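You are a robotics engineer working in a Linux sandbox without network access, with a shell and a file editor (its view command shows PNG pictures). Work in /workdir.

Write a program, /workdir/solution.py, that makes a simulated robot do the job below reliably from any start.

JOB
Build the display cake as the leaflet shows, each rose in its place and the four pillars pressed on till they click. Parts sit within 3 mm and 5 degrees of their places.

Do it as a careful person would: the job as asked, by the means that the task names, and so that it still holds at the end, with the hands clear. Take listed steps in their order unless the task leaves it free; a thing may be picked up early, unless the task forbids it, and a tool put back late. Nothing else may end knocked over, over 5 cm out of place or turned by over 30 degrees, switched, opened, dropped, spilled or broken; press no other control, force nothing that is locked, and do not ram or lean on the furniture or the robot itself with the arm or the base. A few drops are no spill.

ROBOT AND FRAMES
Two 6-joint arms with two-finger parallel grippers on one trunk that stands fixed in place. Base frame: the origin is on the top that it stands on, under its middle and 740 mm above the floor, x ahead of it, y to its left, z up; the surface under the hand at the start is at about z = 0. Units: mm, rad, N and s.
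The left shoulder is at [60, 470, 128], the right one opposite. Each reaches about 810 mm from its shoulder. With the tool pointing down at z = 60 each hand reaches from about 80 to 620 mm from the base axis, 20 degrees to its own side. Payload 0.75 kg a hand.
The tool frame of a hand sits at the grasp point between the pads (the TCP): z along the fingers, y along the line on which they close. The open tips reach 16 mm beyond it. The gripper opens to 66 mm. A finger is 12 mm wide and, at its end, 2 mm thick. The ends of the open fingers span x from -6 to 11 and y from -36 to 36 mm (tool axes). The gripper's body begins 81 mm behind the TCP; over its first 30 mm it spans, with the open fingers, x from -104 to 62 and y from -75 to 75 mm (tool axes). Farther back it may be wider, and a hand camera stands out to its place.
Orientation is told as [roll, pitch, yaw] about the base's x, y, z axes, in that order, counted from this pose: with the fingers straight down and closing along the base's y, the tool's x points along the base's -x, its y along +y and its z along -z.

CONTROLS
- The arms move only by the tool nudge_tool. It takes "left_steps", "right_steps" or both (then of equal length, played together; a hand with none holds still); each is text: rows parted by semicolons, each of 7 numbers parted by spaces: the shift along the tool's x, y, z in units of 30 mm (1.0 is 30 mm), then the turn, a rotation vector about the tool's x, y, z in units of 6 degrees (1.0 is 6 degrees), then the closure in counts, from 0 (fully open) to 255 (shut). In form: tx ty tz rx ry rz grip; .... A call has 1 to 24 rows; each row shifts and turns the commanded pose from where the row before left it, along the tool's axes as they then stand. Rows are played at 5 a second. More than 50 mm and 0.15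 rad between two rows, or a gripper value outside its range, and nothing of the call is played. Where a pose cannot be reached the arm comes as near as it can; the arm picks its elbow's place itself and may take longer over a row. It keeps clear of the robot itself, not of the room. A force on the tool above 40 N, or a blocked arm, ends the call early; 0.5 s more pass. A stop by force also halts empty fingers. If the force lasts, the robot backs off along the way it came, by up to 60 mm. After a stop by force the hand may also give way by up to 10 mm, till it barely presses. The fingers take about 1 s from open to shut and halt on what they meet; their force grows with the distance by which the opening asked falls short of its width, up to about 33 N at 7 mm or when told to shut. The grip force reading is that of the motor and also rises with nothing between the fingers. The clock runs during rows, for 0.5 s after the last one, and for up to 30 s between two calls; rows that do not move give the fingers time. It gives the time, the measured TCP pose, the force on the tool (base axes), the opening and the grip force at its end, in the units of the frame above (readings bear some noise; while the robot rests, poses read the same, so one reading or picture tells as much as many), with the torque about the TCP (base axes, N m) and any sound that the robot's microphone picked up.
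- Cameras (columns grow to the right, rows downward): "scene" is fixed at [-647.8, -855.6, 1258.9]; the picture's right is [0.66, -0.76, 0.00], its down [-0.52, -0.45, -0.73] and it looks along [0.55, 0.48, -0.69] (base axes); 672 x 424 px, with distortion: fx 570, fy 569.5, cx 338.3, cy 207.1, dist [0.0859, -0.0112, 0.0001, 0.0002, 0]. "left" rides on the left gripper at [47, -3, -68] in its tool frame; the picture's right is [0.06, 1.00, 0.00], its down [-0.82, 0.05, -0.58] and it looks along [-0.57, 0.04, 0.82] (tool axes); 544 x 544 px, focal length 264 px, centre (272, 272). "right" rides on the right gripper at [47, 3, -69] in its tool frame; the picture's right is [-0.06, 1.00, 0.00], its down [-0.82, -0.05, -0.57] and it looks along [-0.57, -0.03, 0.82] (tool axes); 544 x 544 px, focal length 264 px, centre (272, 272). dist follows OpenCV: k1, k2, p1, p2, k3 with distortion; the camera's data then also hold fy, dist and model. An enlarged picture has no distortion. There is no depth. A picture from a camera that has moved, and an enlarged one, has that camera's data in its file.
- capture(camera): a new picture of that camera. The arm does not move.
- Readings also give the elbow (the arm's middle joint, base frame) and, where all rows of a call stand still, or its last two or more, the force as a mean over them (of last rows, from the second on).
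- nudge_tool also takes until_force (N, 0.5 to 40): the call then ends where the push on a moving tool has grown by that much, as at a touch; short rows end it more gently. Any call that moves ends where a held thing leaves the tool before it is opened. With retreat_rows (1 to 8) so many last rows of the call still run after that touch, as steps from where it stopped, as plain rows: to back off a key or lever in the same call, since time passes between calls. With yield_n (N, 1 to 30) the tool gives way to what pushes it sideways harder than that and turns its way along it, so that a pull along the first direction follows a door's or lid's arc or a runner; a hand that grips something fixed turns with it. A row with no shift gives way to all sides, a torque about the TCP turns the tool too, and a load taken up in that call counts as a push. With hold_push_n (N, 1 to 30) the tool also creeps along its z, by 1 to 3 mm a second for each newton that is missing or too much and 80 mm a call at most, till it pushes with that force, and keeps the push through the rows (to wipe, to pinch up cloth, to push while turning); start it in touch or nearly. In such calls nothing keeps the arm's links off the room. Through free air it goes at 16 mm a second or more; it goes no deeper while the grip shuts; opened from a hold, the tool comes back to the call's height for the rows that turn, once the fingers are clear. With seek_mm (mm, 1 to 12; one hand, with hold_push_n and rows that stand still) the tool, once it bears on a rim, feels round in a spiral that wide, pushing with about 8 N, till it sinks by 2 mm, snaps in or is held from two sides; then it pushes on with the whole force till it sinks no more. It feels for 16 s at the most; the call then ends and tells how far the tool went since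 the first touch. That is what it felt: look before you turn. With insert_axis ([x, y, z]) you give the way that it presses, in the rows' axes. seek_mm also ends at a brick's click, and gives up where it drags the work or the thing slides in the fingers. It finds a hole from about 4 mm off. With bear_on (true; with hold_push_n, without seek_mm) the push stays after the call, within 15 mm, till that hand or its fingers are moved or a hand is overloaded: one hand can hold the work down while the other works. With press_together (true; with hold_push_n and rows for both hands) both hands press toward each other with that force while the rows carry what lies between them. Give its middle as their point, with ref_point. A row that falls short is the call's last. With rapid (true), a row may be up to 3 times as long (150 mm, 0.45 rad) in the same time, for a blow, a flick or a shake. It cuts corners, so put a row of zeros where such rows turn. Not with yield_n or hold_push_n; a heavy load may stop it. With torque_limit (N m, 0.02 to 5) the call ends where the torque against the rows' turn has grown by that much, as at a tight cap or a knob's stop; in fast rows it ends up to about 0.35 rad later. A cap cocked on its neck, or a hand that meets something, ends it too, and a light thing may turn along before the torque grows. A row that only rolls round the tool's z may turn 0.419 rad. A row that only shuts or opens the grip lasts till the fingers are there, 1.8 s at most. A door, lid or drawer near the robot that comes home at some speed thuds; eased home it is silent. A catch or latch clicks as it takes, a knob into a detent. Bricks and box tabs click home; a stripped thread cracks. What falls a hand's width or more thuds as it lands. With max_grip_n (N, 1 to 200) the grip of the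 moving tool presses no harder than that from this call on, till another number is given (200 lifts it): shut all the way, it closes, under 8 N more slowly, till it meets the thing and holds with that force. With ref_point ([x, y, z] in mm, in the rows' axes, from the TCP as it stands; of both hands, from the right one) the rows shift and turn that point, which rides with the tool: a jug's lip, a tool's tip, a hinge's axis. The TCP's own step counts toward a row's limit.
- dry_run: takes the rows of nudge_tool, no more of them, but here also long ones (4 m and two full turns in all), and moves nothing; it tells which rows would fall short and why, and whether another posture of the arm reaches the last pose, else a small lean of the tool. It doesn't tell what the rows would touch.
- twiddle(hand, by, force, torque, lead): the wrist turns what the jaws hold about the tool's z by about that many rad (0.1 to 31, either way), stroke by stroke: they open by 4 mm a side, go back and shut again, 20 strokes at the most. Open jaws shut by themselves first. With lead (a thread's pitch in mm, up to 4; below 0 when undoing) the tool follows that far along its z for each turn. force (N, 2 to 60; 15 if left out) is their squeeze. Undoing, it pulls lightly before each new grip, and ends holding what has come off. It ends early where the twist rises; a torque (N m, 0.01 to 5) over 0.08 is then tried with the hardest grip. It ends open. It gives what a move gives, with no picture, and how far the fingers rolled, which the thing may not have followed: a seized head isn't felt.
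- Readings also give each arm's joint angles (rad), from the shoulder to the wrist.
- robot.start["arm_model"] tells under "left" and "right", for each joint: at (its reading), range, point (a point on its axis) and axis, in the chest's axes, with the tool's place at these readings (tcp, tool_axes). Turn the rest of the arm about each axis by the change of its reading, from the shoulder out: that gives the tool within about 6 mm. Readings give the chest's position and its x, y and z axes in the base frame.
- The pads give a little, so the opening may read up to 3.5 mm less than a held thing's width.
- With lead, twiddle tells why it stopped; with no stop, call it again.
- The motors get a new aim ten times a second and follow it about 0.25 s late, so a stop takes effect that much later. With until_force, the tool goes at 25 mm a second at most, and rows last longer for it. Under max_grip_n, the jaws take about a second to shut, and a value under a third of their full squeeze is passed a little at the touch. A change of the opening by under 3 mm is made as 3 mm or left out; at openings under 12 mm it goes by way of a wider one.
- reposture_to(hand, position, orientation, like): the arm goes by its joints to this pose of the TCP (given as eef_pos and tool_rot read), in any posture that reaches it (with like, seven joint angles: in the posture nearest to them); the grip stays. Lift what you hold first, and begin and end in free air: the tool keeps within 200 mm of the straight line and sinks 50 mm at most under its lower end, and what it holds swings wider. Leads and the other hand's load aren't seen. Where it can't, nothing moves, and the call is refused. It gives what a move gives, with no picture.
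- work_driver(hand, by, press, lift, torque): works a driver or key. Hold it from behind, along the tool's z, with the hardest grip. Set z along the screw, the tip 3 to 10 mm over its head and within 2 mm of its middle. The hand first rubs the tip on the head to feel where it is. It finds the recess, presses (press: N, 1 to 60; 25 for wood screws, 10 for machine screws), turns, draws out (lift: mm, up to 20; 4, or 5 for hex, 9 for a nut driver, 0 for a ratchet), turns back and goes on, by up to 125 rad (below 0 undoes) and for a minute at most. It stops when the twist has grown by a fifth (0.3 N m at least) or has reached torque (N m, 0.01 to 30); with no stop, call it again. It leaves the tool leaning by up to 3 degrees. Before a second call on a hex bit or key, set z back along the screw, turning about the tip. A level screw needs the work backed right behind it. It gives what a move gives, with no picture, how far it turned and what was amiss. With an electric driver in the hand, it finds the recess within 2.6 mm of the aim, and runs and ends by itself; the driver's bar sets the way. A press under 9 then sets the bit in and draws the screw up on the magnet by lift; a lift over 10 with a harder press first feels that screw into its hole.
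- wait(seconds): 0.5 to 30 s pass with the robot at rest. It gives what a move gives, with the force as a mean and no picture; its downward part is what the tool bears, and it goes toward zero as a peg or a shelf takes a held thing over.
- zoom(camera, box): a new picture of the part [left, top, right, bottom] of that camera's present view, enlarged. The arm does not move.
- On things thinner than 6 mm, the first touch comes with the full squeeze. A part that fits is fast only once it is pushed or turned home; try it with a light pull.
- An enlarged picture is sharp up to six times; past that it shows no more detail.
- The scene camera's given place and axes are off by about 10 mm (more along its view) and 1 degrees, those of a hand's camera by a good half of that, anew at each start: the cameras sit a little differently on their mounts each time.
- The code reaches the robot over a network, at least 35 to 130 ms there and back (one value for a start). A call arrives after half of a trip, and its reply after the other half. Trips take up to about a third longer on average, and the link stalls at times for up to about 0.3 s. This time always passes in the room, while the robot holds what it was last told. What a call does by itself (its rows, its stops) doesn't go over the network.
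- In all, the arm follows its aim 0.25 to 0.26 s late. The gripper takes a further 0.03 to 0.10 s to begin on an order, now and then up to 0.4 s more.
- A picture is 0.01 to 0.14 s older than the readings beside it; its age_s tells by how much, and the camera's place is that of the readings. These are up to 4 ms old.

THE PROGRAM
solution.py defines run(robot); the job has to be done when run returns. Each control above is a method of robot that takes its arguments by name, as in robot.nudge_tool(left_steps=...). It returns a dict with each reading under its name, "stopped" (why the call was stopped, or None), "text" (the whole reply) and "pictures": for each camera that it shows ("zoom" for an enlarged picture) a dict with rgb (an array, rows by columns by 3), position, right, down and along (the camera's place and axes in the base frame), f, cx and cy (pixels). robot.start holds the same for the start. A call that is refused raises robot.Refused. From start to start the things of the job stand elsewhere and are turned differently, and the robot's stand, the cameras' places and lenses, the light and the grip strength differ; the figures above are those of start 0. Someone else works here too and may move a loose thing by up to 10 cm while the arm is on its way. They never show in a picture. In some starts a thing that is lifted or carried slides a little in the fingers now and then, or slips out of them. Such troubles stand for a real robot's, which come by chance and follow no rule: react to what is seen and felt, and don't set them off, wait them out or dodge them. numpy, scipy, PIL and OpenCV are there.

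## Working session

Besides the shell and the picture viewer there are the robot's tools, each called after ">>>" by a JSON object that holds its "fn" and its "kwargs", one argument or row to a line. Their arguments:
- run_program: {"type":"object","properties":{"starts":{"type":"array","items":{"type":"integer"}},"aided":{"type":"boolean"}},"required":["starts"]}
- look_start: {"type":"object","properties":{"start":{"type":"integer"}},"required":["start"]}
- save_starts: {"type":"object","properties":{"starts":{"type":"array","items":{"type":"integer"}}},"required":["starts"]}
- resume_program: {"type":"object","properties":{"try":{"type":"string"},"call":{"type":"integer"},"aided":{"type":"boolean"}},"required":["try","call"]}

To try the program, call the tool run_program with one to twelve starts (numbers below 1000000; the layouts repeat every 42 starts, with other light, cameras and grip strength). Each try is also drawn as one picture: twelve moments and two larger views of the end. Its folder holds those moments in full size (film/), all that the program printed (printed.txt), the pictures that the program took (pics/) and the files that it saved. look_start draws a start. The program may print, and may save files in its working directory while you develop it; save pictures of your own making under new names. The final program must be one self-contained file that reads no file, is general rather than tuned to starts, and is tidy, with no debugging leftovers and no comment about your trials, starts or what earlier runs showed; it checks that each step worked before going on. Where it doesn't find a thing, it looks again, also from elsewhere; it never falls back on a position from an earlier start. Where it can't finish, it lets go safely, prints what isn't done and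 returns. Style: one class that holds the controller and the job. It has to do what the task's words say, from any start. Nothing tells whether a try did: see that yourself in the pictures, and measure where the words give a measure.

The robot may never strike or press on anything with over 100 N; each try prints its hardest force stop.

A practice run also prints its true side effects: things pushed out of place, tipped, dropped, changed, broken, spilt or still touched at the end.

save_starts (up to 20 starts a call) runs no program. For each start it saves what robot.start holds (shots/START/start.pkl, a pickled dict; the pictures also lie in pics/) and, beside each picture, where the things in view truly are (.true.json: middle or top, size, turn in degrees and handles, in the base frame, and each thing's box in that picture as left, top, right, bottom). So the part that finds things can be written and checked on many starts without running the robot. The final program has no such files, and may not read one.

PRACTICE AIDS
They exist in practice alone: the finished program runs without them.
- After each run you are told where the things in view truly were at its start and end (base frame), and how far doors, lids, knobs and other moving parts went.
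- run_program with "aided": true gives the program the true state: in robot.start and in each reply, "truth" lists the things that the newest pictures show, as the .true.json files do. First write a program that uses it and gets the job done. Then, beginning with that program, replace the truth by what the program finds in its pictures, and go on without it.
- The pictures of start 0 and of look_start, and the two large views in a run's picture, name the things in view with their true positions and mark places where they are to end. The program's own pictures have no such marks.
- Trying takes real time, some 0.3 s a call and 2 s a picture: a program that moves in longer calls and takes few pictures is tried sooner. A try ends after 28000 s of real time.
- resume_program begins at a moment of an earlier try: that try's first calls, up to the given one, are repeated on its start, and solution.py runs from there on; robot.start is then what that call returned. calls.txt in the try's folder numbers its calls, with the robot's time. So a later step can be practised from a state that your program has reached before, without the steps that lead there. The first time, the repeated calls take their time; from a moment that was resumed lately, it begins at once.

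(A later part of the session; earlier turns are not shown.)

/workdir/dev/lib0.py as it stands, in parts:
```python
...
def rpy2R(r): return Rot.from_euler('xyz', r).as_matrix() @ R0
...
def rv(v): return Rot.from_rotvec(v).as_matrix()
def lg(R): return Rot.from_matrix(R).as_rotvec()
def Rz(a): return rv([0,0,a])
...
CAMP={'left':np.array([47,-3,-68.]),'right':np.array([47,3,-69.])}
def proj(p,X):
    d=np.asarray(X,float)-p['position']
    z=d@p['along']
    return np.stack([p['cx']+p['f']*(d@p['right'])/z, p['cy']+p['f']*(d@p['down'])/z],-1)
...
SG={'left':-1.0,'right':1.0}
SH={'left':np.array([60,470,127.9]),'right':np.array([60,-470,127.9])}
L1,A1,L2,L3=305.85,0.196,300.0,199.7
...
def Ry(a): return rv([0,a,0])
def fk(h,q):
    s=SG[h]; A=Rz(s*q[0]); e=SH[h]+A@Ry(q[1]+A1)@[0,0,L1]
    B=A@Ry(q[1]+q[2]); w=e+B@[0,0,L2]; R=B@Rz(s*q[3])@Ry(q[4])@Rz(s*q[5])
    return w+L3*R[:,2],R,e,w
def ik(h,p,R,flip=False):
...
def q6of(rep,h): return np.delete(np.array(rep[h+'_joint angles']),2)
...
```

View /workdir/v/a.png

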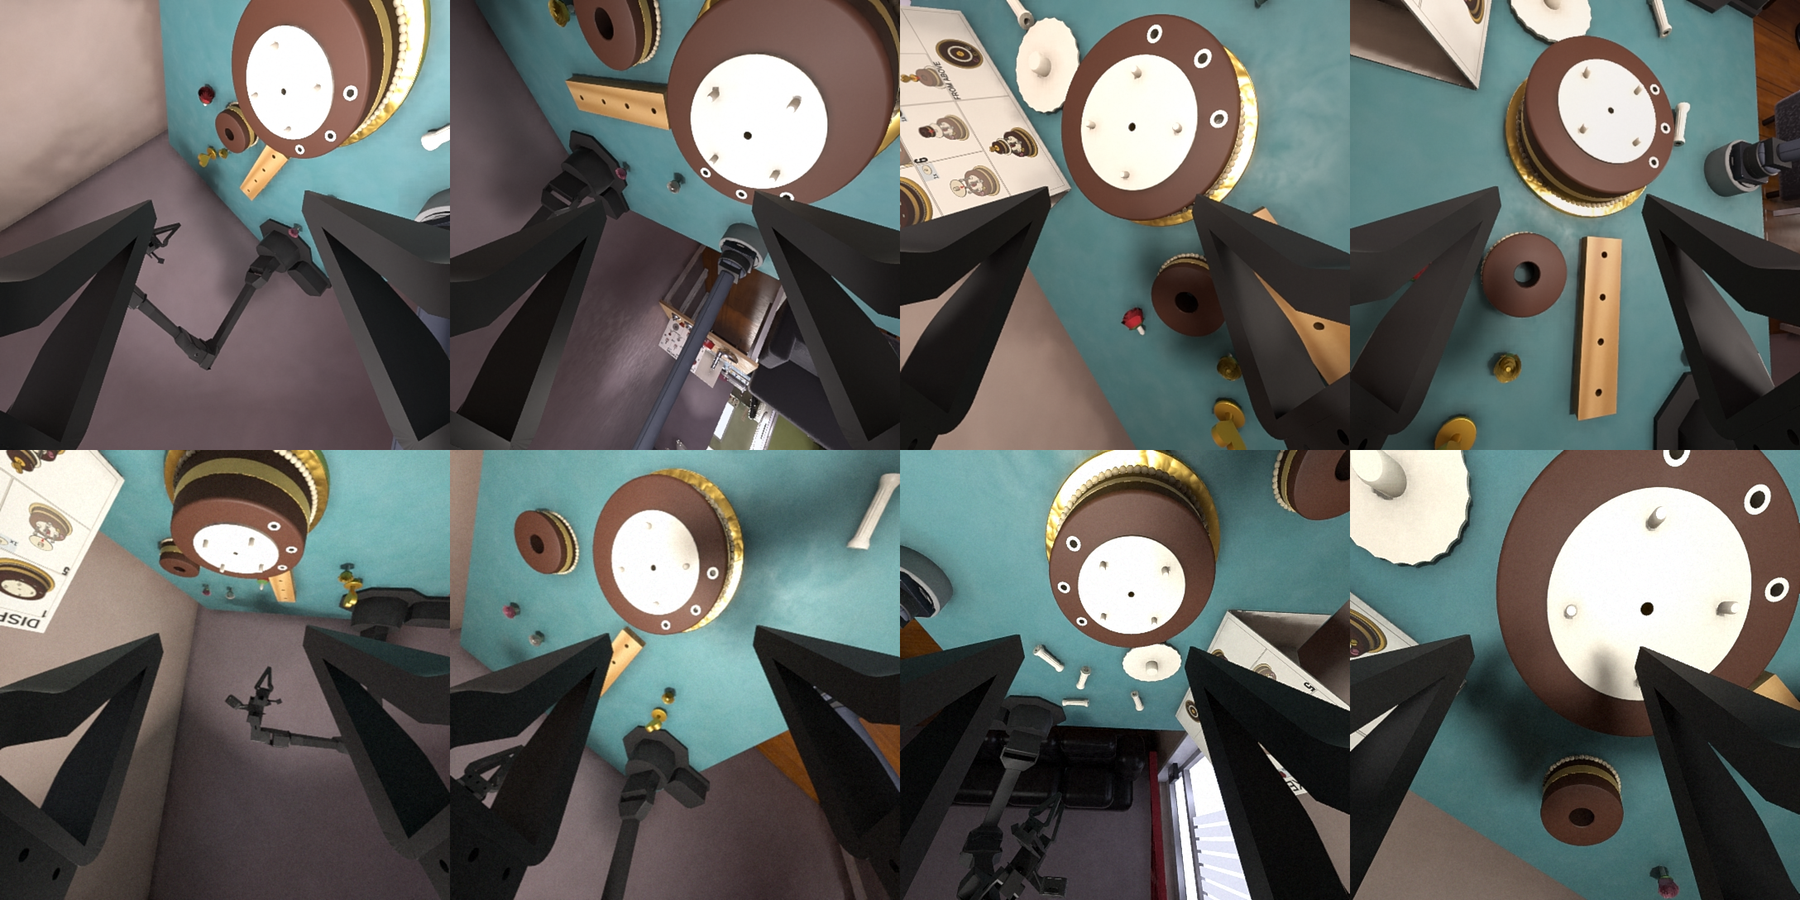

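```bash
cd /workdir; cat > dev/vis0.py <<'EOF'
from lib0 import *
import cv2
from scipy.optimize import least_squares
from scipy import ndimage as ndi
from types import SimpleNamespace as NS
np.set_printoptions(precision=2,suppress=True,linewidth=200)
def mkcam(P):
    M=np.stack([P['right'],P['down'],P['along']],1); U,_,V=np.linalg.svd(M)
    return NS(c=np.array(P['position'],float),R=U@V,f=P['f'],k=np.array([P['cx'],P['cy']]),rgb=P['rgb'].astype(np.float32))
def pr(cam,X,c=None,R=None):
    d=(X-(cam.c if c is None else c))@(cam.R if R is None else R)
    return cam.k+cam.f*d[...,:2]/d[...,2:]
def ray(cam,u):
    u=np.asarray(u,float); d=np.concatenate([(u-cam.k)/cam.f,np.ones(u.shape[:-1]+(1,))],-1)@cam.R.T
    return d/np.linalg.norm(d,axis=-1,keepdims=True)
def samp(img,u):
    sh=u.shape[:-1]; uu=(u.reshape(-1,sh[-1],2)-.5).astype(np.float32)
    return cv2.remap(img,uu[...,0],uu[...,1],cv2.INTER_LINEAR,borderMode=cv2.BORDER_REPLICATE).reshape(sh+img.shape[2:])
def circ(c,r,n):
    a=np.arange(n)*2*np.pi/n; e=np.stack([np.cos(a),np.sin(a),0*a],1)
    return np.array(c)+r*e,np.stack([-np.sin(a),np.cos(a),0*a],1),e
def edges(cam,X,T,E,score,rng,w=2.0):
    u=pr(cam,X); t=pr(cam,X+.1*T)-u; t/=np.linalg.norm(t,axis=1,keepdims=True)
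    n=np.stack([t[:,1],-t[:,0]],1); n*=np.sign(np.sum(n*(pr(cam,X+.1*E)-u),1))[:,None]
    s=np.arange(-rng-w-1,rng+w+1.01,.5); U=u[:,None]+s[None,:,None]*n[:,None]
    P=sum(samp(cam.rgb,U+k*t[:,None]) for k in(-1,0,1))/3
    k=int(w*2); A=P[:,:-2*k]; B=P[:,2*k:]
    g=np.linalg.norm(P[:,k-1:-k-1]-P[:,k+1:len(s)-k+1],axis=2)
    sc=score(A,B)*g*np.exp(-.5*(s[k:-k]/(rng*1.2))**2)
    i=sc.argmax(1); r=np.arange(len(u)); ok=(sc[r,i]>6)&(u.min(1)>5)&(u.max(1)<539)
    a=A[r,i]; b=B[r,i]; win=P[r[:,None],i[:,None]+np.arange(2*k+1)]
    f=np.clip(np.einsum('nkc,nc->nk',win-b[:,None],a-b)/(np.sum((a-b)**2,1)[:,None]+1e-6),0,1)
    pos=s[i]+.5*(f.sum(1)-.5*(f[:,0]+f[:,-1]))
    return u+pos[:,None]*n,n,ok
def isbrown(P): 
    R,G,B=P[...,0],P[...,1],P[...,2]
    return (R>1.15*G)&(R>1.15*B)&(G<1.5*B+8)&(R>30)&(G>.4*R)&(G<150)
def isteal(P):
    R,G,B=P[...,0],P[...,1],P[...,2]
    return (G>1.1*R+2)&(B>1.02*R+2)
def iswhite(P): return (P.min(-1)>110)&(P.min(-1)>.72*P.max(-1))
def isgold(P): return (P[...,0]>1.25*P[...,2])&(P[...,1]>1.2*P[...,2])&(P[...,1]>.66*P[...,0])
WB=lambda A,B: iswhite(A)&isbrown(B)
BT=lambda A,B: isbrown(A)&(isteal(B))
GT=lambda A,B: isgold(A)&isteal(B)
def coarse(cam,G):
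    sm=cv2.GaussianBlur(cam.rgb,(0,0),.8); W=iswhite(sm); Br=isbrown(sm)
    lab,n=ndi.label(W); best=None; blobs=[]
    for i,sl in enumerate(ndi.find_objects(lab)):
        sl=tuple(slice(max(0,a.start-6),a.stop+6) for a in sl)
        m=ndi.binary_fill_holes(lab[sl]==i+1)
        if m.sum()<12: continue
        d=ndi.distance_transform_edt(~m); rim=(d>1.5)&(d<3.5)
        fr=Br[sl][rim].mean()
        if fr>.45:
            yy,xx=np.nonzero(m); blobs.append((m.sum(),np.array([xx.mean()+sl[1].start+.5,yy.mean()+sl[0].start+.5]),m,sl))
    blobs.sort(key=lambda b:-b[0]); A,u,m,sl=blobs[0]
    yy,xx=np.nonzero(m&~ndi.binary_erosion(m)); U=np.stack([xx+sl[1].start+.5,yy+sl[0].start+.5],1)
    d=ray(cam,U); P=d[:,:2]/-d[:,2:]
    r=least_squares(lambda x:np.linalg.norm(P-x[:2],axis=1)-x[2],[*P.mean(0),.3],loss='cauchy',f_scale=.005).x
    hgt=G['rp']/r[2]; cam.c=np.array([-r[0]*hgt,-r[1]*hgt,G['zp']+hgt])
    S=socks(G); us=pr(cam,S); pts=[np.array([0,0,G['zp']])]; obs=[pr(cam,pts[0])]
    for s_,u_ in zip(S,us):
        dd=[np.linalg.norm(b[1]-u_) for b in blobs[1:]]
        if dd and min(dd)<22*cam.f/np.linalg.norm(s_-cam.c): pts.append(s_); obs.append(blobs[1+int(np.argmin(dd))][1])
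    pts=np.array(pts); obs=np.array(obs)
    def res(x):
        R=rv(x[3:])@cam.R; c=cam.c+x[:3]
        dd=ray(NS(k=cam.k,f=cam.f,R=R),U[::5]); Q=c[:2]+dd[:,:2]*(G['zp']-c[2])/dd[:,2:]
        return np.r_[(pr(cam,pts[1:],c,R)-obs[1:]).ravel(),(np.linalg.norm(Q,axis=1)-G['rp'])*.3,x[3:]*5]
    x=least_squares(res,np.zeros(6),loss='soft_l1').x
    cam.c=cam.c+x[:3]; cam.R=rv(x[3:])@cam.R
    return len(pts)-1
def socks(G): return np.array([[-G['rs']*np.cos(a),G['rs']*np.sin(a),G['zs']] for a in np.radians([G['as'],0,-G['as']])])
def model(c,G):
    out=[]
    def rim(r,z0,z1,fil,n,sc,kind):
        X,T,E=circ([0,0,0],r,n); d=c-(X+[0,0,z1]); rho=np.sum(d*E,1); far=rho<0
        nrm=np.stack([d[:,2],-rho],1); nrm/=np.linalg.norm(nrm,axis=1,keepdims=True)
        X=np.where(far[:,None],X+E*(fil*(nrm[:,:1]-1))+np.outer(z1+fil*(nrm[:,1]-1),[0,0,1]),X+[0,0,z0])
        out.append((X,T,E,sc,kind,far))
    rim(G['rp'],G['zt'],G['zp'],G['fp'],90,WB,'plate')
    rim(G['rt'],0,G['zt'],G['ft'],120,BT,'tier')
    rim(125,0,G['zb'],G['fb'],120,GT,'board')
    for s in socks(G): out.append(circ(s,G['rr'],20)+(WB,'ring',None))
    out.append(circ([0,0,G['zp']],G['rh'],16)+(lambda A,B:iswhite(B)&(A.sum(-1)<.6*B.sum(-1)),'hole',None))
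    return out
def measure(cam,G,rng):
    M=[]
    for X,T,E,sc,kind,far in model(cam.c,G):
        u,n,ok=edges(cam,X,T,E,sc,rng,1.5 if kind in('ring','hole') else 2.5)
        if kind=='tier': ok&=far
        if kind=='board':
            d=cam.c-X; t=np.linspace(0,1,12)[:,None,None]*((G['zt']-X[:,2])/d[:,2])[None,:,None]
            ok&=np.linalg.norm((X+t*d)[...,:2],axis=2).min(0)>G['rt']+10
        M.append((u,n,ok))
    return M
def resid(cam,x,G,M):
    R=rv(x[3:6])@cam.R; c=cam.c+x[:3]; r=[]
    for (X,T,E,sc,kind,far),(u,n,ok) in zip(model(cam.c,G),M):
        b={'plate':x[6],'ring':x[6],'hole':-x[6]}.get(kind,0); w={'ring':1.5,'hole':1.5,'board':.5}.get(kind,1)
        r.append(w*(np.sum((pr(cam,X[ok],c,R)-u[ok])*n[ok],1)+b))
    return np.concatenate(r+[[x[6]]])
def refine(cam,G,rngs=(6,3,2)):
    for rng in rngs:
        M=measure(cam,G,rng); s=least_squares(lambda x:resid(cam,x,G,M),np.zeros(7),loss='cauchy',f_scale=rng/5,x_scale=[1,1,1,.004,.004,.004,1])
        cam.c=cam.c+s.x[:3]; cam.R=rv(s.x[3:6])@cam.R
    cam.M=M; cam.b=s.x[6]; return np.median(np.abs(s.fun)),len(s.fun)
G0={'rp':64,'zp':86,'zt':82,'fp':.8,'rt':103,'ft':3,'zb':12,'fb':1,'rs':85,'as':38,'zs':82.3,'rr':8,'rh':4.5}
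EOF
cat > dev/t1.py <<'EOF'
from vis0 import *
G=dict(G0); cams=[]
for k in (0,2):
    for d in pickle.load(open(f'/workdir/runs/008_start{k}/cal.pkl','rb')):
        cam=mkcam(d['pic']); cam.d=d; cam.start=k
        try: n=coarse(cam,G); q=refine(cam,G)
        except Exception as e: print('fail',e); continue
        cam.n=n; cam.q=q
        if n==3: cams.append(cam)
print(len(cams),np.median([c.q[0] for c in cams]))
keys=['rp','zp','zt','rt','ft','zb','rs','as','zs','rr','rh','fp']
for it in range(6):
    H=np.zeros((len(keys),)*2); g=np.zeros(len(keys))
    for cam in cams:
        x=np.zeros(7); x[6]=cam.b; r=resid(cam,x,G,cam.M); J=[]
        for i in range(7):
            y=x.copy(); y[i]+=1e-4; J.append((resid(cam,y,G,cam.M)-r)/1e-4)
        for k in keys:
            G2=dict(G); G2[k]+=1e-4; J.append((resid(cam,x,G2,cam.M)-r)/1e-4)
        J=np.array(J).T; w=1/(1+(r/.4)**2); A=J.T@(J*w[:,None]); b=J.T@(w*r)
        K=A[7:,:7]@np.linalg.inv(A[:7,:7]); H+=A[7:,7:]-K@A[:7,7:]; g+=b[7:]-K@b[:7]
    dx=-np.linalg.solve(H+np.eye(len(keys))*.3,g)
    for k,v in zip(keys,dx): G[k]+=v
    qs=[refine(c,G,(4,2)) for c in cams]
    print({k:round(float(v),2) for k,v in G.items()},np.median([q[0] for q in qs]))
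print(np.array([q[0] for q in qs])); print(np.array([c.b for c in cams]))
for c in cams: del c.rgb; c.d['pic'].pop('rgb')
pickle.dump((G,cams),open('/workdir/v/cams.pkl','wb'))
EOF
cd dev; time python3 t1.py
```

```text
66 0.6555666330880001
{'rp': 66.48, 'zp': 86.49, 'zt': 84.18, 'fp': -0.01, 'rt': 105.15, 'ft': 7.56, 'zb': 11.37, 'fb': 1.0, 'rs': 86.57, 'as': 38.06, 'zs': 82.88, 'rr': 7.62, 'rh': 4.36} 0.31242766990080906
{'rp': 67.7, 'zp': 87.27, 'zt': 86.11, 'fp': 0.09, 'rt': 105.99, 'ft': 10.27, 'zb': 12.15, 'fb': 1.0, 'rs': 87.18, 'as': 38.03, 'zs': 83.68, 'rr': 7.5, 'rh': 4.34} 0.12206958487239354
{'rp': 68.06, 'zp': 87.82, 'zt': 86.94, 'fp': 0.39, 'rt': 106.39, 'ft': 11.13, 'zb': 13.29, 'fb': 1.0, 'rs': 87.42, 'as': 38.02, 'zs': 84.15, 'rr': 7.52, 'rh': 4.36} 0.10259962630476682
{'rp': 68.2, 'zp': 88.26, 'zt': 87.44, 'fp': 0.48, 'rt': 106.61, 'ft': 11.41, 'zb': 14.28, 'fb': 1.0, 'rs': 87.55, 'as': 38.02, 'zs': 84.55, 'rr': 7.53, 'rh': 4.36} 0.10171424503390664
{'rp': 68.28, 'zp': 88.6, 'zt': 87.79, 'fp': 0.52, 'rt': 106.74, 'ft': 11.53, 'zb': 15.02, 'fb': 1.0, 'rs': 87.63, 'as': 38.02, 'zs': 84.87, 'rr': 7.54, 'rh': 4.37} 0.10150709985583106
{'rp': 68.33, 'zp': 88.87, 'zt': 88.07, 'fp': 0.53, 'rt': 106.83, 'ft': 11.59, 'zb': 15.69, 'fb': 1.0, 'rs': 87.7, 'as': 38.02, 'zs': 85.14, 'rr': 7.55, 'rh': 4.37} 0.10136094757850006
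[0.07 0.09 0.12 0.12 0.06 0.11 0.09 0.08 0.08 0.1  0.08 0.09 0.07 0.09 0.08 0.08 0.11 0.08 0.08 0.06 0.13 0.09 0.06 0.1  0.1  0.15 0.11 0.12 0.07 0.18 0.14 0.14 0.09 0.1  0.12 0.11 0.08 0.09 0.1
 0.09 0.1  0.06 0.15 0.18 0.12 0.23 0.13 0.1  0.11 0.08 0.14 0.12 0.12 0.09 0.11 0.09 0.16 0.14 0.12 0.1  0.09 0.13 0.09 0.12 0.08 0.11]
[0.26 0.26 0.37 0.34 0.26 0.31 0.27 0.22 0.24 0.38 0.3  0.35 0.22 0.35 0.27 0.26 0.36 0.3  0.36 0.24 0.37 0.29 0.27 0.33 0.32 0.31 0.36 0.3  0.3  0.32 0.47 0.5  0.34 0.44 0.51 0.49 0.42 0.36 0.35
 0.45 0.47 0.51 0.46 0.4  0.45 0.4  0.38 0.22 0.31 0.3  0.39 0.37 0.29 0.37 0.34 0.29 0.36 0.33 0.3  0.2  0.2  0.24 0.31 0.4  0.29 0.3 ]
real	0m51.437s
user	0m50.953s
sys	0m0.525s
```

```bash
cd /workdir/dev; cat > t2.py <<'EOF'
from vis0 import *
G,cams=pickle.load(open('/workdir/v/cams.pkl','rb'))
for st in (0,2):
  for h in ('left','right'):
    A=[];B=[];Cc=[]
    for c in cams:
        if c.start!=st or c.d['h']!=h: continue
        r=c.d['rep']; P=c.d['pic']; p=np.array(r[h+'_eef_pos']); R=rpy2R(r[h+'_tool_rot'])
        M=np.stack([P['right'],P['down'],P['along']],1)
        A.append(np.r_[R.T@(P['position']-p),np.degrees(lg(R.T@M))])
        pf,Rf=fk(h,q6of(r,h))[:2]
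        B.append(np.r_[pf-p,np.degrees(lg(Rf@R.T))])
        Cc.append(np.r_[Rf.T@(P['position']-pf),np.degrees(lg(Rf.T@M))])
    print(st,h,'cam in tool',np.mean(A,0),np.std(A,0)); print('   fk-eef',np.mean(B,0),np.std(B,0)); print('   cam in fk',np.mean(Cc,0),np.std(Cc,0))
    if st==0:
      for c in cams:
        if c.start!=st or c.d['h']!=h: continue
        P=c.d['pic']; M=np.stack([P['right'],P['down'],P['along']],1); s=67/68.33
        ct=(c.c-[0,0,G['zp']])*s+[300,0,86]
        print(q6of(c.d['rep'],h),'q-cmd',(q6of(c.d['rep'],h)-c.d['cmd'])*1000,'err',ct-P['position'],np.degrees(lg(c.R@M.T)))
EOF
python3 t2.py
```

```text
0 left cam in tool [ 46.99  -2.93 -67.44 -28.08 -26.44  83.6 ] [0.83 0.67 0.29 0.06 0.08 0.04]
   fk-eef [ 0.06  0.06 -0.2   0.01 -0.01 -0.03] [0.23 0.21 0.37 0.06 0.06 0.07]
   cam in fk [ 47.14  -2.93 -67.52 -28.13 -26.44  83.55] [0.77 0.62 0.37 0.05 0.07 0.05]
[1.   0.21 1.39 0.15 1.09 1.67] q-cmd [-5.23 -7.75 19.62 -2.47 -2.22 -9.82] err [-2.74  0.96  1.76] [ 1.1   0.69 -0.5 ]
[ 0.91 -0.18  1.97  0.29  0.75 -2.34] q-cmd [ 3.49 16.47 -6.84 -3.14 -2.19 -0.99] err [5.42 0.82 1.34] [ 0.54  1.14 -0.76]
[ 0.87 -0.07  1.73  0.37  0.97  1.51] q-cmd [  8.27   7.53   4.88 -12.82  -3.77   9.44] err [-3.01 -0.19  2.94] [ 0.81  0.67 -0.74]
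[ 1.32  0.01  1.12 -0.29  1.67 -1.66] q-cmd [ 3.08  1.36 -1.6  -5.    5.28  1.38] err [6.76 1.35 1.99] [ 1.39  1.09 -0.13]
[ 1.25  0.43  0.93 -0.21  1.45 -1.7 ] q-cmd [ 10.46   2.5   -2.83 -12.68  12.11   6.34] err [5.92 3.51 1.95] [ 1.23  0.98 -0.13]
[ 0.72  0.53  0.9   0.56  1.71 -1.27] q-cmd [ 0.85 26.15 -2.08  3.65  4.15 11.68] err [ 4.75  6.28 -0.31] [-0.02  1.04 -1.23]
[0.62 0.5  0.9  0.76 1.78 0.84] q-cmd [-0.5  22.47 -3.09 -3.45 -3.77  0.15] err [-1.94  6.27  3.97] [-0.02  0.38 -1.29]
[0.93 0.79 0.35 0.37 1.85 1.39] q-cmd [  4.61  42.48 -76.22  -0.74  41.87  19.23] err [-3.33  5.17  2.77] [ 0.78  0.37 -1.01]
[ 0.96  0.84  0.23 -0.    2.08 -0.26] q-cmd [ -0.87  30.28 -21.95  -3.77  10.99   4.73] err [-0.59  7.92  2.77] [ 0.66  0.98 -0.55]
[ 0.94  0.1   1.26  0.19  1.52 -0.67] q-cmd [ 3.61 16.41 -8.65 -8.99  8.1   7.9 ] err [3.34 6.83 0.76] [ 0.49  1.   -0.77]
[0.43 0.14 1.58 0.79 1.34 1.99] q-cmd [-0.9  -5.67 -5.66 -5.44  6.65 -2.71] err [ 0.23 -1.    4.77] [-0.27  0.68 -1.31]
[ 0.81 -0.26  1.57  0.22  1.51 -1.72] q-cmd [ 1.64  9.29 -0.68 -3.21  3.36  9.71] err [ 6.13  3.12 -0.05] [ 0.42  1.26 -0.87]
[0.52 0.47 1.08 0.83 1.58 1.91] q-cmd [ 2.9  -5.44  4.07 -4.85 -0.29 -3.25] err [-0.45  0.47  5.66] [ 0.05  0.52 -1.44]
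[ 1.12  0.55  0.71 -0.01  1.82  2.24] q-cmd [  4.35   5.65 -19.37  -7.56  15.39  -1.31] err [-1.72 -0.36  1.52] [ 1.23  0.72 -0.47]
[ 0.47  0.01  1.76  0.92  1.29 -2.58] q-cmd [-0.07  9.49 -7.29 -9.71  7.03  3.24] err [ 5.67  0.73 -0.56] [-0.78  0.77 -1.59]
0 right cam in tool [ 47.08   2.85 -68.47 -26.85 -28.54  90.23] [0.55 0.75 0.26 0.07 0.05 0.05]
   fk-eef [ 0.01 -0.03 -0.15 -0.02  0.    0.03] [0.3  0.27 0.34 0.05 0.08 0.05]
   cam in fk [ 47.02   2.83 -68.55 -26.91 -28.57  90.26] [0.56 0.7  0.36 0.05 0.06 0.06]
[ 1.22  0.51  0.86 -0.15  1.67 -2.47] q-cmd [ 7.43 -3.73 -8.02 -7.5   6.64  1.45] err [ 2.53 -2.46 -3.75] [ 3.75  3.6  -0.2 ]
[ 1.17 -0.04  1.86 -0.24  0.81 -2.21] q-cmd [ 1.58  7.97 -3.38  3.98  7.38 -8.95] err [ 3.62 -6.28 -2.78] [ 3.85  3.13 -2.44]
[ 1.02 -0.2   1.71  0.12  1.15 -0.62] q-cmd [-3.2   5.18  9.39  2.11 -0.16 -9.26] err [-4.73 -2.35 -3.85] [ 2.89  2.92 -1.71]
[ 1.23  0.07  1.15 -0.17  1.75  1.12] q-cmd [-4.3  -9.9  12.77  5.73 -8.21 -6.7 ] err [-6.11 -0.91 -0.07] [1.83 4.85 0.57]
[0.98 0.23 1.24 0.12 1.28 1.96] q-cmd [-0.19 -9.7   4.6  -0.2  -0.85 -5.82] err [-0.61 -0.58  6.25] [ 4.05  4.39 -0.59]
[ 1.32 -0.02  1.56 -0.25  1.02  1.58] q-cmd [ 2.59 10.71 -0.79 -3.89  3.81  8.  ] err [-4.62 -1.36  0.29] [ 1.74  5.15 -0.6 ]
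[ 0.76  0.49  0.95  0.59  1.55 -2.39] q-cmd [ 0.37 -6.64  8.64 -4.06 -3.88  0.57] err [ 4.05 -4.82  3.49] [ 5.18  2.04 -2.18]
[1.   0.39 1.17 0.12 1.26 1.49] q-cmd [-2.95 14.82 -0.34  7.    1.34 -7.67] err [-1.45 -1.41  6.43] [ 3.5   4.45 -1.13]
[0.91 0.67 0.58 0.37 2.09 1.59] q-cmd [-1.25 -5.65  5.72 -0.39 -4.61 -6.61] err [-1.09 -3.14  7.64] [ 3.85  4.26 -0.27]
[ 0.57  0.68  0.59  0.89  2.08 -0.47] q-cmd [ -7.54   6.64 -12.12  10.04   1.93   2.66] err [-1.35 -9.15  1.5 ] [ 4.32  1.47 -0.61]
[ 1.18  0.43  0.74 -0.24  1.91 -1.74] q-cmd [ -3.47  20.59 -11.28  -0.78   4.56   0.07] err [ 2.53 -1.72 -6.48] [2.82 2.59 0.94]
[ 1.01  0.72  0.35  0.25  1.91 -2.61] q-cmd [ -1.97 -14.54  50.69  -0.61 -26.47 -10.5 ] err [ 1.33 -2.91  0.94] [4.5  2.66 0.23]
[ 1.2   0.45  0.99 -0.07  1.49 -2.12] q-cmd [-0.29 14.59 14.64 -1.6  -3.26 -5.54] err [ 2.91 -3.78 -3.68] [ 3.62  3.27 -0.81]
[ 1.13  0.46  0.6  -0.13  1.92 -0.12] q-cmd [-2.34  6.71 10.83  2.57 -3.32 -6.05] err [-2.27 -4.92 -3.69] [1.74 3.03 0.95]
[1.14 0.47 0.69 0.29 1.7  0.39] q-cmd [ 276.14 -278.89  175.46 -241.27  -93.85 -703.3 ] err [-3.03 -5.82  1.9 ] [1.99 3.72 0.45]
2 left cam in tool [ 46.63  -2.99 -67.2  -28.06 -26.49  83.68] [0.83 0.83 0.46 0.05 0.05 0.04]
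   fk-eef [ 0.06  0.08 -0.05  0.    0.   -0.01] [0.26 0.2  0.34 0.07 0.06 0.07]
   cam in fk [ 46.73  -3.01 -67.19 -28.1  -26.51  83.65] [0.82 0.79 0.52 0.07 0.07 0.06]
2 right cam in tool [ 47.59   2.9  -68.38 -26.81 -28.52  90.23] [0.73 0.71 0.31 0.07 0.07 0.05]
   fk-eef [ 0.04 -0.05 -0.11 -0.05 -0.03  0.04] [0.27 0.2  0.4  0.07 0.05 0.05]
   cam in fk [ 47.59   2.95 -68.44 -26.85 -28.59  90.27] [0.65 0.71 0.43 0.06 0.09 0.05]
```

```bash
cd /workdir/dev; cat > t3.py <<'EOF'
from vis0 import *
import sys
G,cams=pickle.load(open('/workdir/v/cams.pkl','rb'))
def grav(h,q):
    s=SG[h]; p,R,e,w=fk(h,q); A=Rz(s*q[0]); B=A@Ry(q[1]+q[2]); Cw=B@Rz(s*q[3])
    ms=[(.8,SH[h]+.65*(e-SH[h])),(.73,e+.55*(w-e)),(.9,w+R@[-8,0,85])]
    ax=[(np.array([0,0,s]),SH[h],0),(A[:,1],SH[h],0),(A[:,1],e,1),(s*B[:,2],w,2),(Cw[:,1],w,2),(s*R[:,2],w,2)]
    return np.array([sum(np.cross(x-o,[0,0,-9.81e-3*m])@a for m,x in ms[k:]) for a,o,k in ax])
CK={0:([300,0,86],0),2:([350,46,86],-1)}
for mode in ('off','off+c','off+c+bg','off+c+bd','off+c+gain','off+c+bg+bd'):
  print('==',mode)
  for st in (0,2):
   for h in ('left','right'):
    cs=[c for c in cams if c.start==st and c.d['h']==h]
    Q=[q6of(c.d['rep'],h) for c in cs]; TG=[grav(h,q) for q in Q]; DR=[np.sign(c.d['cmd']-c.d['prev']) for c in cs]
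    M0=rv(np.radians([-28.08,-26.46,83.64] if h=='left' else [-26.83,-28.53,90.23]))
    def res(x,full=False):
        r=[]
        for c,q,tg,dr in zip(cs,Q,TG,DR):
            qq=q+x[:6]
            if '+c' in mode: qq=qq+x[17:23]*tg
            if 'bg' in mode: qq=qq+x[23:29]*np.tanh(tg/.02)
            if 'bd' in mode: qq=qq+x[29:35]*dr
            if 'gain' in mode: qq=qq+x[23:29]*(q-np.mean(Q,0))
            p,R=fk(h,qq)[:2]; cp=p+R@(CAMP[h]+x[6:9]); cR=R@rv(x[9:12])@M0
            Z=Rz(np.radians(CK[st][1])+x[15]); s=67/68.33*(1+x[16])
            ct=Z@(c.c-[0,0,G['zp']])*s+CK[st][0]+x[12:15]; Rt=Z@c.R
            # compare at the cake: where the model puts the cake centre
            K=np.array(CK[st][0])+x[12:15]
            r.append(np.r_[cp+cR@Rt.T@(K-ct)-K,lg(cR@Rt.T)*200])
        if full: return np.array(r)
        return np.r_[np.ravel(r)/.5,x[:6]/.05,x[6:9]/5,x[9:12]/.01,x[12:15]/[.5,.5,2],x[15]/.006,x[16]/.02,x[17:23]/.03,x[23:]/.02]
    x=least_squares(res,np.zeros(35),loss='soft_l1').x; r=res(x,True)
    print(st,h,len(cs),'rms',np.sqrt((r**2).mean(0)),'off',np.degrees(x[:6]),'mnt',x[6:9],np.degrees(x[9:12]),'cake',x[12:15],'s%.3f'%x[16],'\n        c',np.degrees(x[18:23]),np.degrees(x[23:29]) if 'bg' in mode or 'gain' in mode else '',np.degrees(x[29:]) if 'bd' in mode else '')
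EOF
time python3 t3.py
```

```text
== off
0 left 15 rms [0.28 0.21 0.4  0.51 0.25 0.18] off [-0.48  0.2  -0.57  0.46  1.7  -0.35] mnt [ 5.17  1.13 -3.5 ] [ 0.02 -0.29 -0.  ] cake [-0.35  0.8   0.93] s0.010 
        c [0. 0. 0. 0. 0.]  
0 right 15 rms [0.39 0.37 0.39 0.39 0.43 0.29] off [-1.23 -0.17  0.26  5.08 -1.17 -0.31] mnt [ 3.45 -0.14  0.84] [ 0.64  0.82 -0.01] cake [ 0.41  6.23 -0.45] s0.008 
        c [0. 0. 0. 0. 0.]  
2 left 20 rms [0.67 0.64 0.65 0.63 0.81 0.43] off [ 0.15 -0.07 -0.58 -0.51  0.92  3.67] mnt [-1.5   6.8   5.77] [-0.24  0.67 -0.14] cake [-0.05 -0.01  1.9 ] s0.013 
        c [0. 0. 0. 0. 0.]  
2 right 16 rms [0.33 0.27 0.5  0.25 0.29 0.2 ] off [ 0.17  0.05 -0.41  0.03 -0.03 -2.45] mnt [ 1.67 -4.02 -5.87] [-0.2  -0.33 -0.04] cake [0.13 0.27 0.62] s0.008 
        c [0. 0. 0. 0. 0.]  
== off+c
0 left 15 rms [0.24 0.21 0.39 0.43 0.23 0.16] off [-0.43  0.43 -1.    0.41  1.74 -0.37] mnt [ 5.27  1.1  -4.44] [ 0.03 -0.3   0.  ] cake [-0.27  0.47  1.56] s0.010 
        c [-0.01  0.08 -0.29 -0.24 -0.67]  
0 right 15 rms [0.46 0.37 0.37 0.32 0.38 0.32] off [-1.29 -0.57  0.93  5.07 -1.15 -0.33] mnt [ 3.48 -0.17 -0.38] [ 0.64  0.84 -0.01] cake [0.41 4.76 1.34] s0.007 
        c [ 0.02 -0.11 -0.2  -0.15  0.01]  
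2 left 20 rms [0.66 0.57 0.59 0.7  0.71 0.45] off [ 0.15  0.02 -0.05 -0.5   0.93  3.7 ] mnt [-1.67  6.92  6.55] [-0.22  0.66 -0.14] cake [-0.11  0.06  1.42] s0.011 
        c [-0.01 -0.13  0.18 -0.06 -0.65]  
2 right 16 rms [0.25 0.26 0.46 0.29 0.24 0.17] off [ 0.17 -0.19 -0.55  0.02 -0.08 -2.45] mnt [ 1.74 -3.81 -5.96] [-0.2  -0.32 -0.04] cake [-0.03 -0.04  0.19] s0.009 
        c [ 0.02  0.08  0.21 -0.08 -0.51]  
== off+c+bg
0 left 15 rms [0.23 0.2  0.39 0.43 0.22 0.15] off [-0.44  0.39 -0.79  0.42  1.74 -0.39] mnt [ 5.24  1.11 -4.18] [ 0.02 -0.29  0.  ] cake [-0.25  0.39  1.34] s0.009 
        c [-0.02  0.05 -0.17 -0.09  0.14] [ 0.    0.06 -0.12 -0.03 -0.03 -0.06] 
0 right 15 rms [0.44 0.36 0.37 0.31 0.36 0.33] off [-1.29 -0.48  0.74  5.06 -1.15 -0.31] mnt [ 3.48 -0.17 -0.4 ] [ 0.64  0.84 -0.01] cake [0.41 4.79 1.42] s0.007 
        c [ 0.02 -0.1  -0.4  -0.21  0.17] [ 0.   -0.08  0.12  0.05  0.02 -0.01] 
2 left 20 rms [0.65 0.59 0.61 0.67 0.67 0.46] off [ 0.13 -0.02 -0.05 -0.48  0.94  3.7 ] mnt [-1.56  6.97  6.56] [-0.21  0.64 -0.14] cake [-0.12  0.08  1.4 ] s0.012 
        c [-0.01 -0.13  0.27  0.04  0.44] [-0.   -0.   -0.01 -0.02 -0.02 -0.08] 
2 right 16 rms [0.23 0.27 0.46 0.29 0.25 0.15] off [ 0.17 -0.17 -0.45  0.02 -0.07 -2.46] mnt [ 1.78 -3.8  -5.99] [-0.2  -0.33 -0.04] cake [-0.02 -0.02  0.14] s0.009 
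        c [ 0.02  0.07  0.29 -0.01 -0.19] [-0.   -0.03 -0.07 -0.02 -0.03 -0.02] 
== off+c+bd
0 left 15 rms [0.23 0.2  0.32 0.43 0.22 0.16] off [-0.44  0.39 -0.95  0.43  1.71 -0.41] mnt [ 5.35  1.06 -4.59] [ 0.02 -0.31  0.  ] cake [-0.25  0.43  1.38] s0.010 
        c [-0.    0.07 -0.28 -0.22 -0.74]  [-0.02 -0.02  0.01 -0.01  0.01 -0.01]
0 right 15 rms [0.45 0.38 0.34 0.32 0.37 0.32] off [-1.31 -0.62  0.78  5.09 -1.11 -0.35] mnt [ 3.36 -0.2  -0.27] [ 0.64  0.84 -0.01] cake [0.41 4.58 1.64] s0.006 
        c [ 0.03 -0.07 -0.19 -0.27  0.05]  [ 0.01 -0.01 -0.04  0.02 -0.04 -0.03]
2 left 20 rms [0.65 0.5  0.49 0.72 0.7  0.48] off [ 0.13  0.15  0.11 -0.5   0.94  3.69] mnt [-1.68  6.92  6.72] [-0.22  0.68 -0.14] cake [-0.15  0.12  1.45] s0.011 
        c [-0.03 -0.18  0.11 -0.07 -0.73]  [-0.    0.04  0.01 -0.05  0.02 -0.01]
2 right 16 rms [0.27 0.23 0.41 0.3  0.24 0.17] off [ 0.16 -0.16 -0.59  0.02 -0.07 -2.45] mnt [ 1.72 -3.81 -6.01] [-0.2  -0.33 -0.04] cake [-0.03 -0.05  0.26] s0.008 
        c [ 0.02  0.09  0.18 -0.11 -0.33]  [ 0.   -0.02 -0.01 -0.    0.01  0.02]
== off+c+gain
0 left 15 rms [0.16 0.15 0.33 0.43 0.21 0.21] off [-0.44  0.12 -0.48  0.49  1.71 -0.4 ] mnt [ 5.4   1.15 -4.97] [ 0.02 -0.3   0.  ] cake [-0.12  0.11  1.09] s0.012 
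        c [ 0.05 -0.09 -0.02  0.02 -0.26] [-0.07 -0.16  0.27  0.16  0.21 -0.  ] 
0 right 15 rms [0.39 0.4  0.36 0.37 0.39 0.3 ] off [-1.43 -1.04  0.47  5.06 -0.96 -0.33] mnt [ 3.4  -0.1   0.66] [ 0.64  0.84 -0.01] cake [0.39 2.44 2.64] s0.007 
        c [ 0.02  0.09 -0.23 -0.08  0.28] [ 0.46  0.1  -0.22  0.02 -0.08 -0.01] 
2 left 20 rms [0.68 0.57 0.57 0.65 0.66 0.45] off [ 0.12  0.13 -0.05 -0.55  1.03  3.72] mnt [-1.52  6.96  7.12] [-0.21  0.66 -0.14] cake [-0.16  0.13  1.29] s0.012 
        c [-0.04 -0.14 -0.43 -0.12  0.08] [ 0.15  0.19  0.03 -0.41 -0.07 -0.03] 
2 right 16 rms [0.23 0.26 0.44 0.29 0.22 0.15] off [ 0.13  0.2  -0.82  0.02 -0.13 -2.46] mnt [ 1.62 -3.77 -6.28] [-0.21 -0.35 -0.04] cake [0.03 0.06 0.55] s0.006 
        c [-0.02  0.14  0.24 -0.22 -0.27] [-0.22  0.05 -0.09  0.03 -0.    0.03] 
== off+c+bg+bd
0 left 15 rms [0.2  0.16 0.32 0.44 0.2  0.15] off [-0.46  0.33 -0.92  0.45  1.71 -0.44] mnt [ 5.38  1.04 -4.41] [ 0.02 -0.3   0.  ] cake [-0.21  0.31  1.02] s0.011 
        c [-0.    0.09 -0.14  0.09  0.18] [-0.    0.05 -0.14 -0.03 -0.07 -0.07] [-0.02 -0.03  0.02 -0.01  0.04 -0.  ]
0 right 15 rms [0.43 0.36 0.33 0.31 0.34 0.31] off [-1.3  -0.51  0.63  5.08 -1.12 -0.33] mnt [ 3.38 -0.18 -0.25] [ 0.64  0.85 -0.01] cake [0.41 4.64 1.67] s0.006 
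        c [ 0.03 -0.07 -0.4  -0.32  0.22] [ 0.   -0.08  0.1   0.06  0.02 -0.01] [ 0.01 -0.01 -0.03  0.04 -0.04 -0.02]
2 left 20 rms [0.63 0.53 0.48 0.69 0.63 0.5 ] off [ 0.11  0.09  0.03 -0.5   0.95  3.69] mnt [-1.52  7.03  6.69] [-0.21  0.67 -0.14] cake [-0.17  0.15  1.37] s0.011 
        c [-0.03 -0.16  0.27  0.05  0.43] [ 0.    0.01  0.01 -0.06 -0.03 -0.09] [-0.01  0.05  0.01 -0.06  0.03 -0.  ]
2 right 16 rms [0.23 0.23 0.41 0.29 0.27 0.14] off [ 0.17 -0.16 -0.46  0.03 -0.05 -2.46] mnt [ 1.73 -3.8  -5.92] [-0.2  -0.33 -0.04] cake [-0.02 -0.03  0.23] s0.008 
        c [ 0.02  0.07  0.34  0.03 -0.11] [ 0.   -0.03 -0.07 -0.04 -0.05 -0.02] [ 0.01 -0.02 -0.01  0.01  0.02  0.02]
real	0m34.792s
user	0m34.907s
sys	0m0.040s
```

```bash
cd /workdir/dev; cat > t4.py <<'EOF'
from vis0 import *
G,cams=pickle.load(open('/workdir/v/cams.pkl','rb'))
for st in (0,2):
  for h in ('left','right'):
    cs=[c for c in cams if c.start==st and c.d['h']==h]
    A=[];b=[]
    for c in cs:
        p,R=fk(h,q6of(c.d['rep'],h))[:2]
        A.append(np.hstack([R,np.eye(3)])); b.append(c.d['pic']['position']-p)
    A=np.vstack(A); b=np.concatenate(b); x=np.linalg.lstsq(A,b,rcond=None)[0]
    print(st,h,x,(A@x-b).std())
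for k in range(20):
    s=pickle.load(open(f'/workdir/shots/{k}/start.pkl','rb'))
    o=[]
    for h in ('left','right'):
        P=s['pictures'][h]; q=np.delete(s['arm_model'][h]['at'],2); p,R=fk(h,q)[:2]
        o+=[R.T@(P['position']-p), q*1000-q6of(s,h)*1000]
    if k<8: print(k,*o,s['chest position'])
EOF
python3 t4.py
```

```text
0 left [ 47.21  -2.84 -68.34   0.79  -0.11  -0.95] 0.3021552220106123
0 right [ 47.01   2.81 -68.37   0.26  -0.86  -0.04] 0.2276078629546603
2 left [ 47.17  -2.82 -68.49   1.09  -0.01  -1.43] 0.29377425275369456
2 right [ 47.07   2.87 -68.53   0.48  -0.96  -0.26] 0.2506953770965531
0 [ 46.16  -3.12 -67.22] [0.72 0.49 0.14 0.43 0.4  0.31] [ 46.67   1.97 -67.97] [ 1.27  0.76 -0.09  0.    0.68 -0.27] [0.0, 0.2, 127.9]
1 [ 46.6   -3.62 -67.16] [-0.69 -0.05  1.1  -0.95  0.6   0.02] [ 47.58   2.13 -68.35] [-0.79  0.25  0.25  0.17 -0.38 -0.5 ] [-0.2, 0.0, 127.9]
2 [ 45.78  -2.71 -67.27] [-1.23 -0.1  -0.37  0.   -0.75  0.58] [ 46.65   1.86 -68.28] [-0.64  0.5  -0.63  0.17 -0.12  0.83] [-0.1, -0.1, 128.0]
3 [ 47.86  -3.05 -67.69] [-0.39 -0.06 -0.39  0.35 -0.6   0.33] [ 47.67   3.36 -68.4 ] [ 0.15 -0.31  0.81  0.52  0.75 -0.13] [0.1, 0.0, 128.0]
4 [ 47.73  -2.98 -67.63] [ 0.68  0.45 -0.81 -0.35 -0.21  0.09] [ 47.16   3.54 -68.42] [-0.13  1.34  0.76  0.52  0.73 -0.79] [0.1, -0.1, 128.1]
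5 [ 47.96  -3.17 -67.05] [-0.6  -0.64 -0.39  0.17 -0.5   0.11] [ 47.58   3.5  -68.2 ] [-0.06  0.46 -1.24  0.44 -0.14 -0.47] [0.1, -0.0, 128.2]
6 [ 47.86  -3.53 -67.29] [-1.01 -0.22  0.59  0.52 -0.68  0.23] [ 47.75   3.29 -68.19] [-0.34  1.03  0.64  0.43  0.46  0.12] [0.0, -0.1, 128.1]
7 [ 48.17  -4.02 -66.29] [-0.11  0.21  1.19  0.7  -0.14  0.52] [ 47.83   2.27 -68.22] [ 0.64  0.28 -0.19  0.35 -0.22  0.58] [-0.1, -0.1, 128.0]
```

```bash
cd /workdir/dev; cat > t3.py <<'EOF'
from vis0 import *
import lib0
G,cams=pickle.load(open('/workdir/v/cams.pkl','rb'))
def grav(h,q):
    s=SG[h]; p,R,e,w=fk(h,q); A=Rz(s*q[0]); B=A@Ry(q[1]+q[2]); Cw=B@Rz(s*q[3])
    ms=[(.8,SH[h]+.65*(e-SH[h])),(.73,e+.55*(w-e)),(.9,w+R@[-8,0,85])]
    ax=[(np.array([0,0,s]),SH[h],0),(A[:,1],SH[h],0),(A[:,1],e,1),(s*B[:,2],w,2),(Cw[:,1],w,2),(s*R[:,2],w,2)]
    return np.array([sum(np.cross(x-o,[0,0,-9.81e-3*m])@a for m,x in ms[k:]) for a,o,k in ax])
def fkx(h,q,x):
    s=SG[h]; A=rv([x[0],x[1],0])@Rz(s*q[0]); e=SH[h]+A@Ry(q[1]+A1)@[0,x[4],L1+x[2]]
    B=A@Ry(q[1]+q[2]); w=e+B@[x[5],0,L2+x[3]]; R=B@Rz(s*q[3])@Ry(q[4])@Rz(s*q[5])
    return w+L3*R[:,2],R
CK={0:([300,0,86],0),2:([350,46,86],-1)}
for mode in ('off','off+c','off+bd','off+tilt','off+len','off+c+bd+bg'):
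  print('==',mode)
  for st in (0,2):
   for h in ('left','right'):
    cs=[c for c in cams if c.start==st and c.d['h']==h]
    Q=[ik(h,c.d['rep'][h+'_eef_pos'],rpy2R(c.d['rep'][h+'_tool_rot'])) for c in cs]; TG=[grav(h,q) for q in Q]; DR=[np.sign(c.d['cmd']-c.d['prev']) for c in cs]
    M0=rv(np.radians([-28.08,-26.46,83.64] if h=='left' else [-26.83,-28.53,90.23]))
    def res(x,full=False):
        r=[]
        for c,q,tg,dr in zip(cs,Q,TG,DR):
            qq=q+x[:6]
            if '+c' in mode: qq=qq+x[17:23]*tg
            if 'bg' in mode: qq=qq+x[23:29]*np.tanh(tg/.02)
            if 'bd' in mode: qq=qq+x[29:35]*dr
            ex=np.r_[x[35:37]*('tilt' in mode),x[37:41]*100*('len' in mode)]
            p,R=fkx(h,qq,ex); cp=p+R@([47.1,-2.85*-SG[h],-68.4]+x[6:9]); cR=R@rv(x[9:12])@M0
            Z=Rz(np.radians(CK[st][1])+x[15]); s=67/68.33*(1+x[16])
            ct=Z@(c.c-[0,0,G['zp']])*s+CK[st][0]+x[12:15]; Rt=Z@c.R
            K=np.array(CK[st][0])+x[12:15]
            r.append(np.r_[cp+cR@Rt.T@(K-ct)-K,lg(cR@Rt.T)*200])
        if full: return np.array(r)
        return np.r_[np.ravel(r)/.3,x[:6]/.05,x[6:9]/5,x[9:12]/.01,x[12:15]/[5,5,5],x[15]/.006,x[16]/.02,x[17:23]/.03,x[23:]/.02]
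    x=least_squares(res,np.zeros(41),loss='soft_l1').x; r=res(x,True)
    print(st,h[0],'med',np.median(abs(r),0)*1.5,'off',np.degrees(x[:6]),'mnt',x[6:9],'cake',x[12:15],'s%.3f'%x[16],*(['c',np.degrees(x[18:23])] if '+c' in mode else []),np.degrees(x[23:29]) if 'bg' in mode else '',np.degrees(x[29:35]) if 'bd' in mode else '',np.degrees(x[35:37]) if 'tilt' in mode else '',x[37:]*100 if 'len' in mode else '')
EOF
time python3 t3.py
```

```text
== off
0 l med [0.27 0.15 0.26 0.3  0.22 0.19] off [-0.24  0.31 -0.66  0.49  1.71 -0.46] mnt [ 5.    0.93 -3.3 ] cake [-2.34 -0.42  1.03] s0.009    
0 r med [0.28 0.4  0.2  0.35 0.34 0.28] off [-1.6  -0.15  0.37  5.07 -1.29 -0.3 ] mnt [3.6  0.17 0.03] cake [ 3.69  5.01 -1.58] s0.011    
2 l med [0.55 0.49 0.22 0.54 1.   0.27] off [ 0.3  -0.02 -0.6  -0.53  0.94  3.6 ] mnt [-1.74  6.98  5.92] cake [-1.26 -0.6   1.81] s0.013    Traceback (most recent call last):
  File "/workdir/dev/t3.py", line 19, in <module>
    Q=[ik(h,c.d['rep'][h+'_eef_pos'],rpy2R(c.d['rep'][h+'_tool_rot'])) for c in cs]; TG=[grav(h,q) for q in Q]; DR=[np.sign(c.d['cmd']-c.d['prev']) for c in cs]
                                                                                         ~~~~^^^^^
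  File "/workdir/dev/t3.py", line 5, in grav
    s=SG[h]; p,R,e,w=fk(h,q); A=Rz(s*q[0]); B=A@Ry(q[1]+q[2]); Cw=B@Rz(s*q[3])
                     ~~^^^^^
  File "/workdir/dev/lib0.py", line 74, in fk
    s=SG[h]; A=Rz(s*q[0]); e=SH[h]+A@Ry(q[1]+A1)@[0,0,L1]
                    ~^^^
TypeError: 'NoneType' object is not subscriptable

real	0m5.391s
user	0m10.534s
sys	0m0.040s
```

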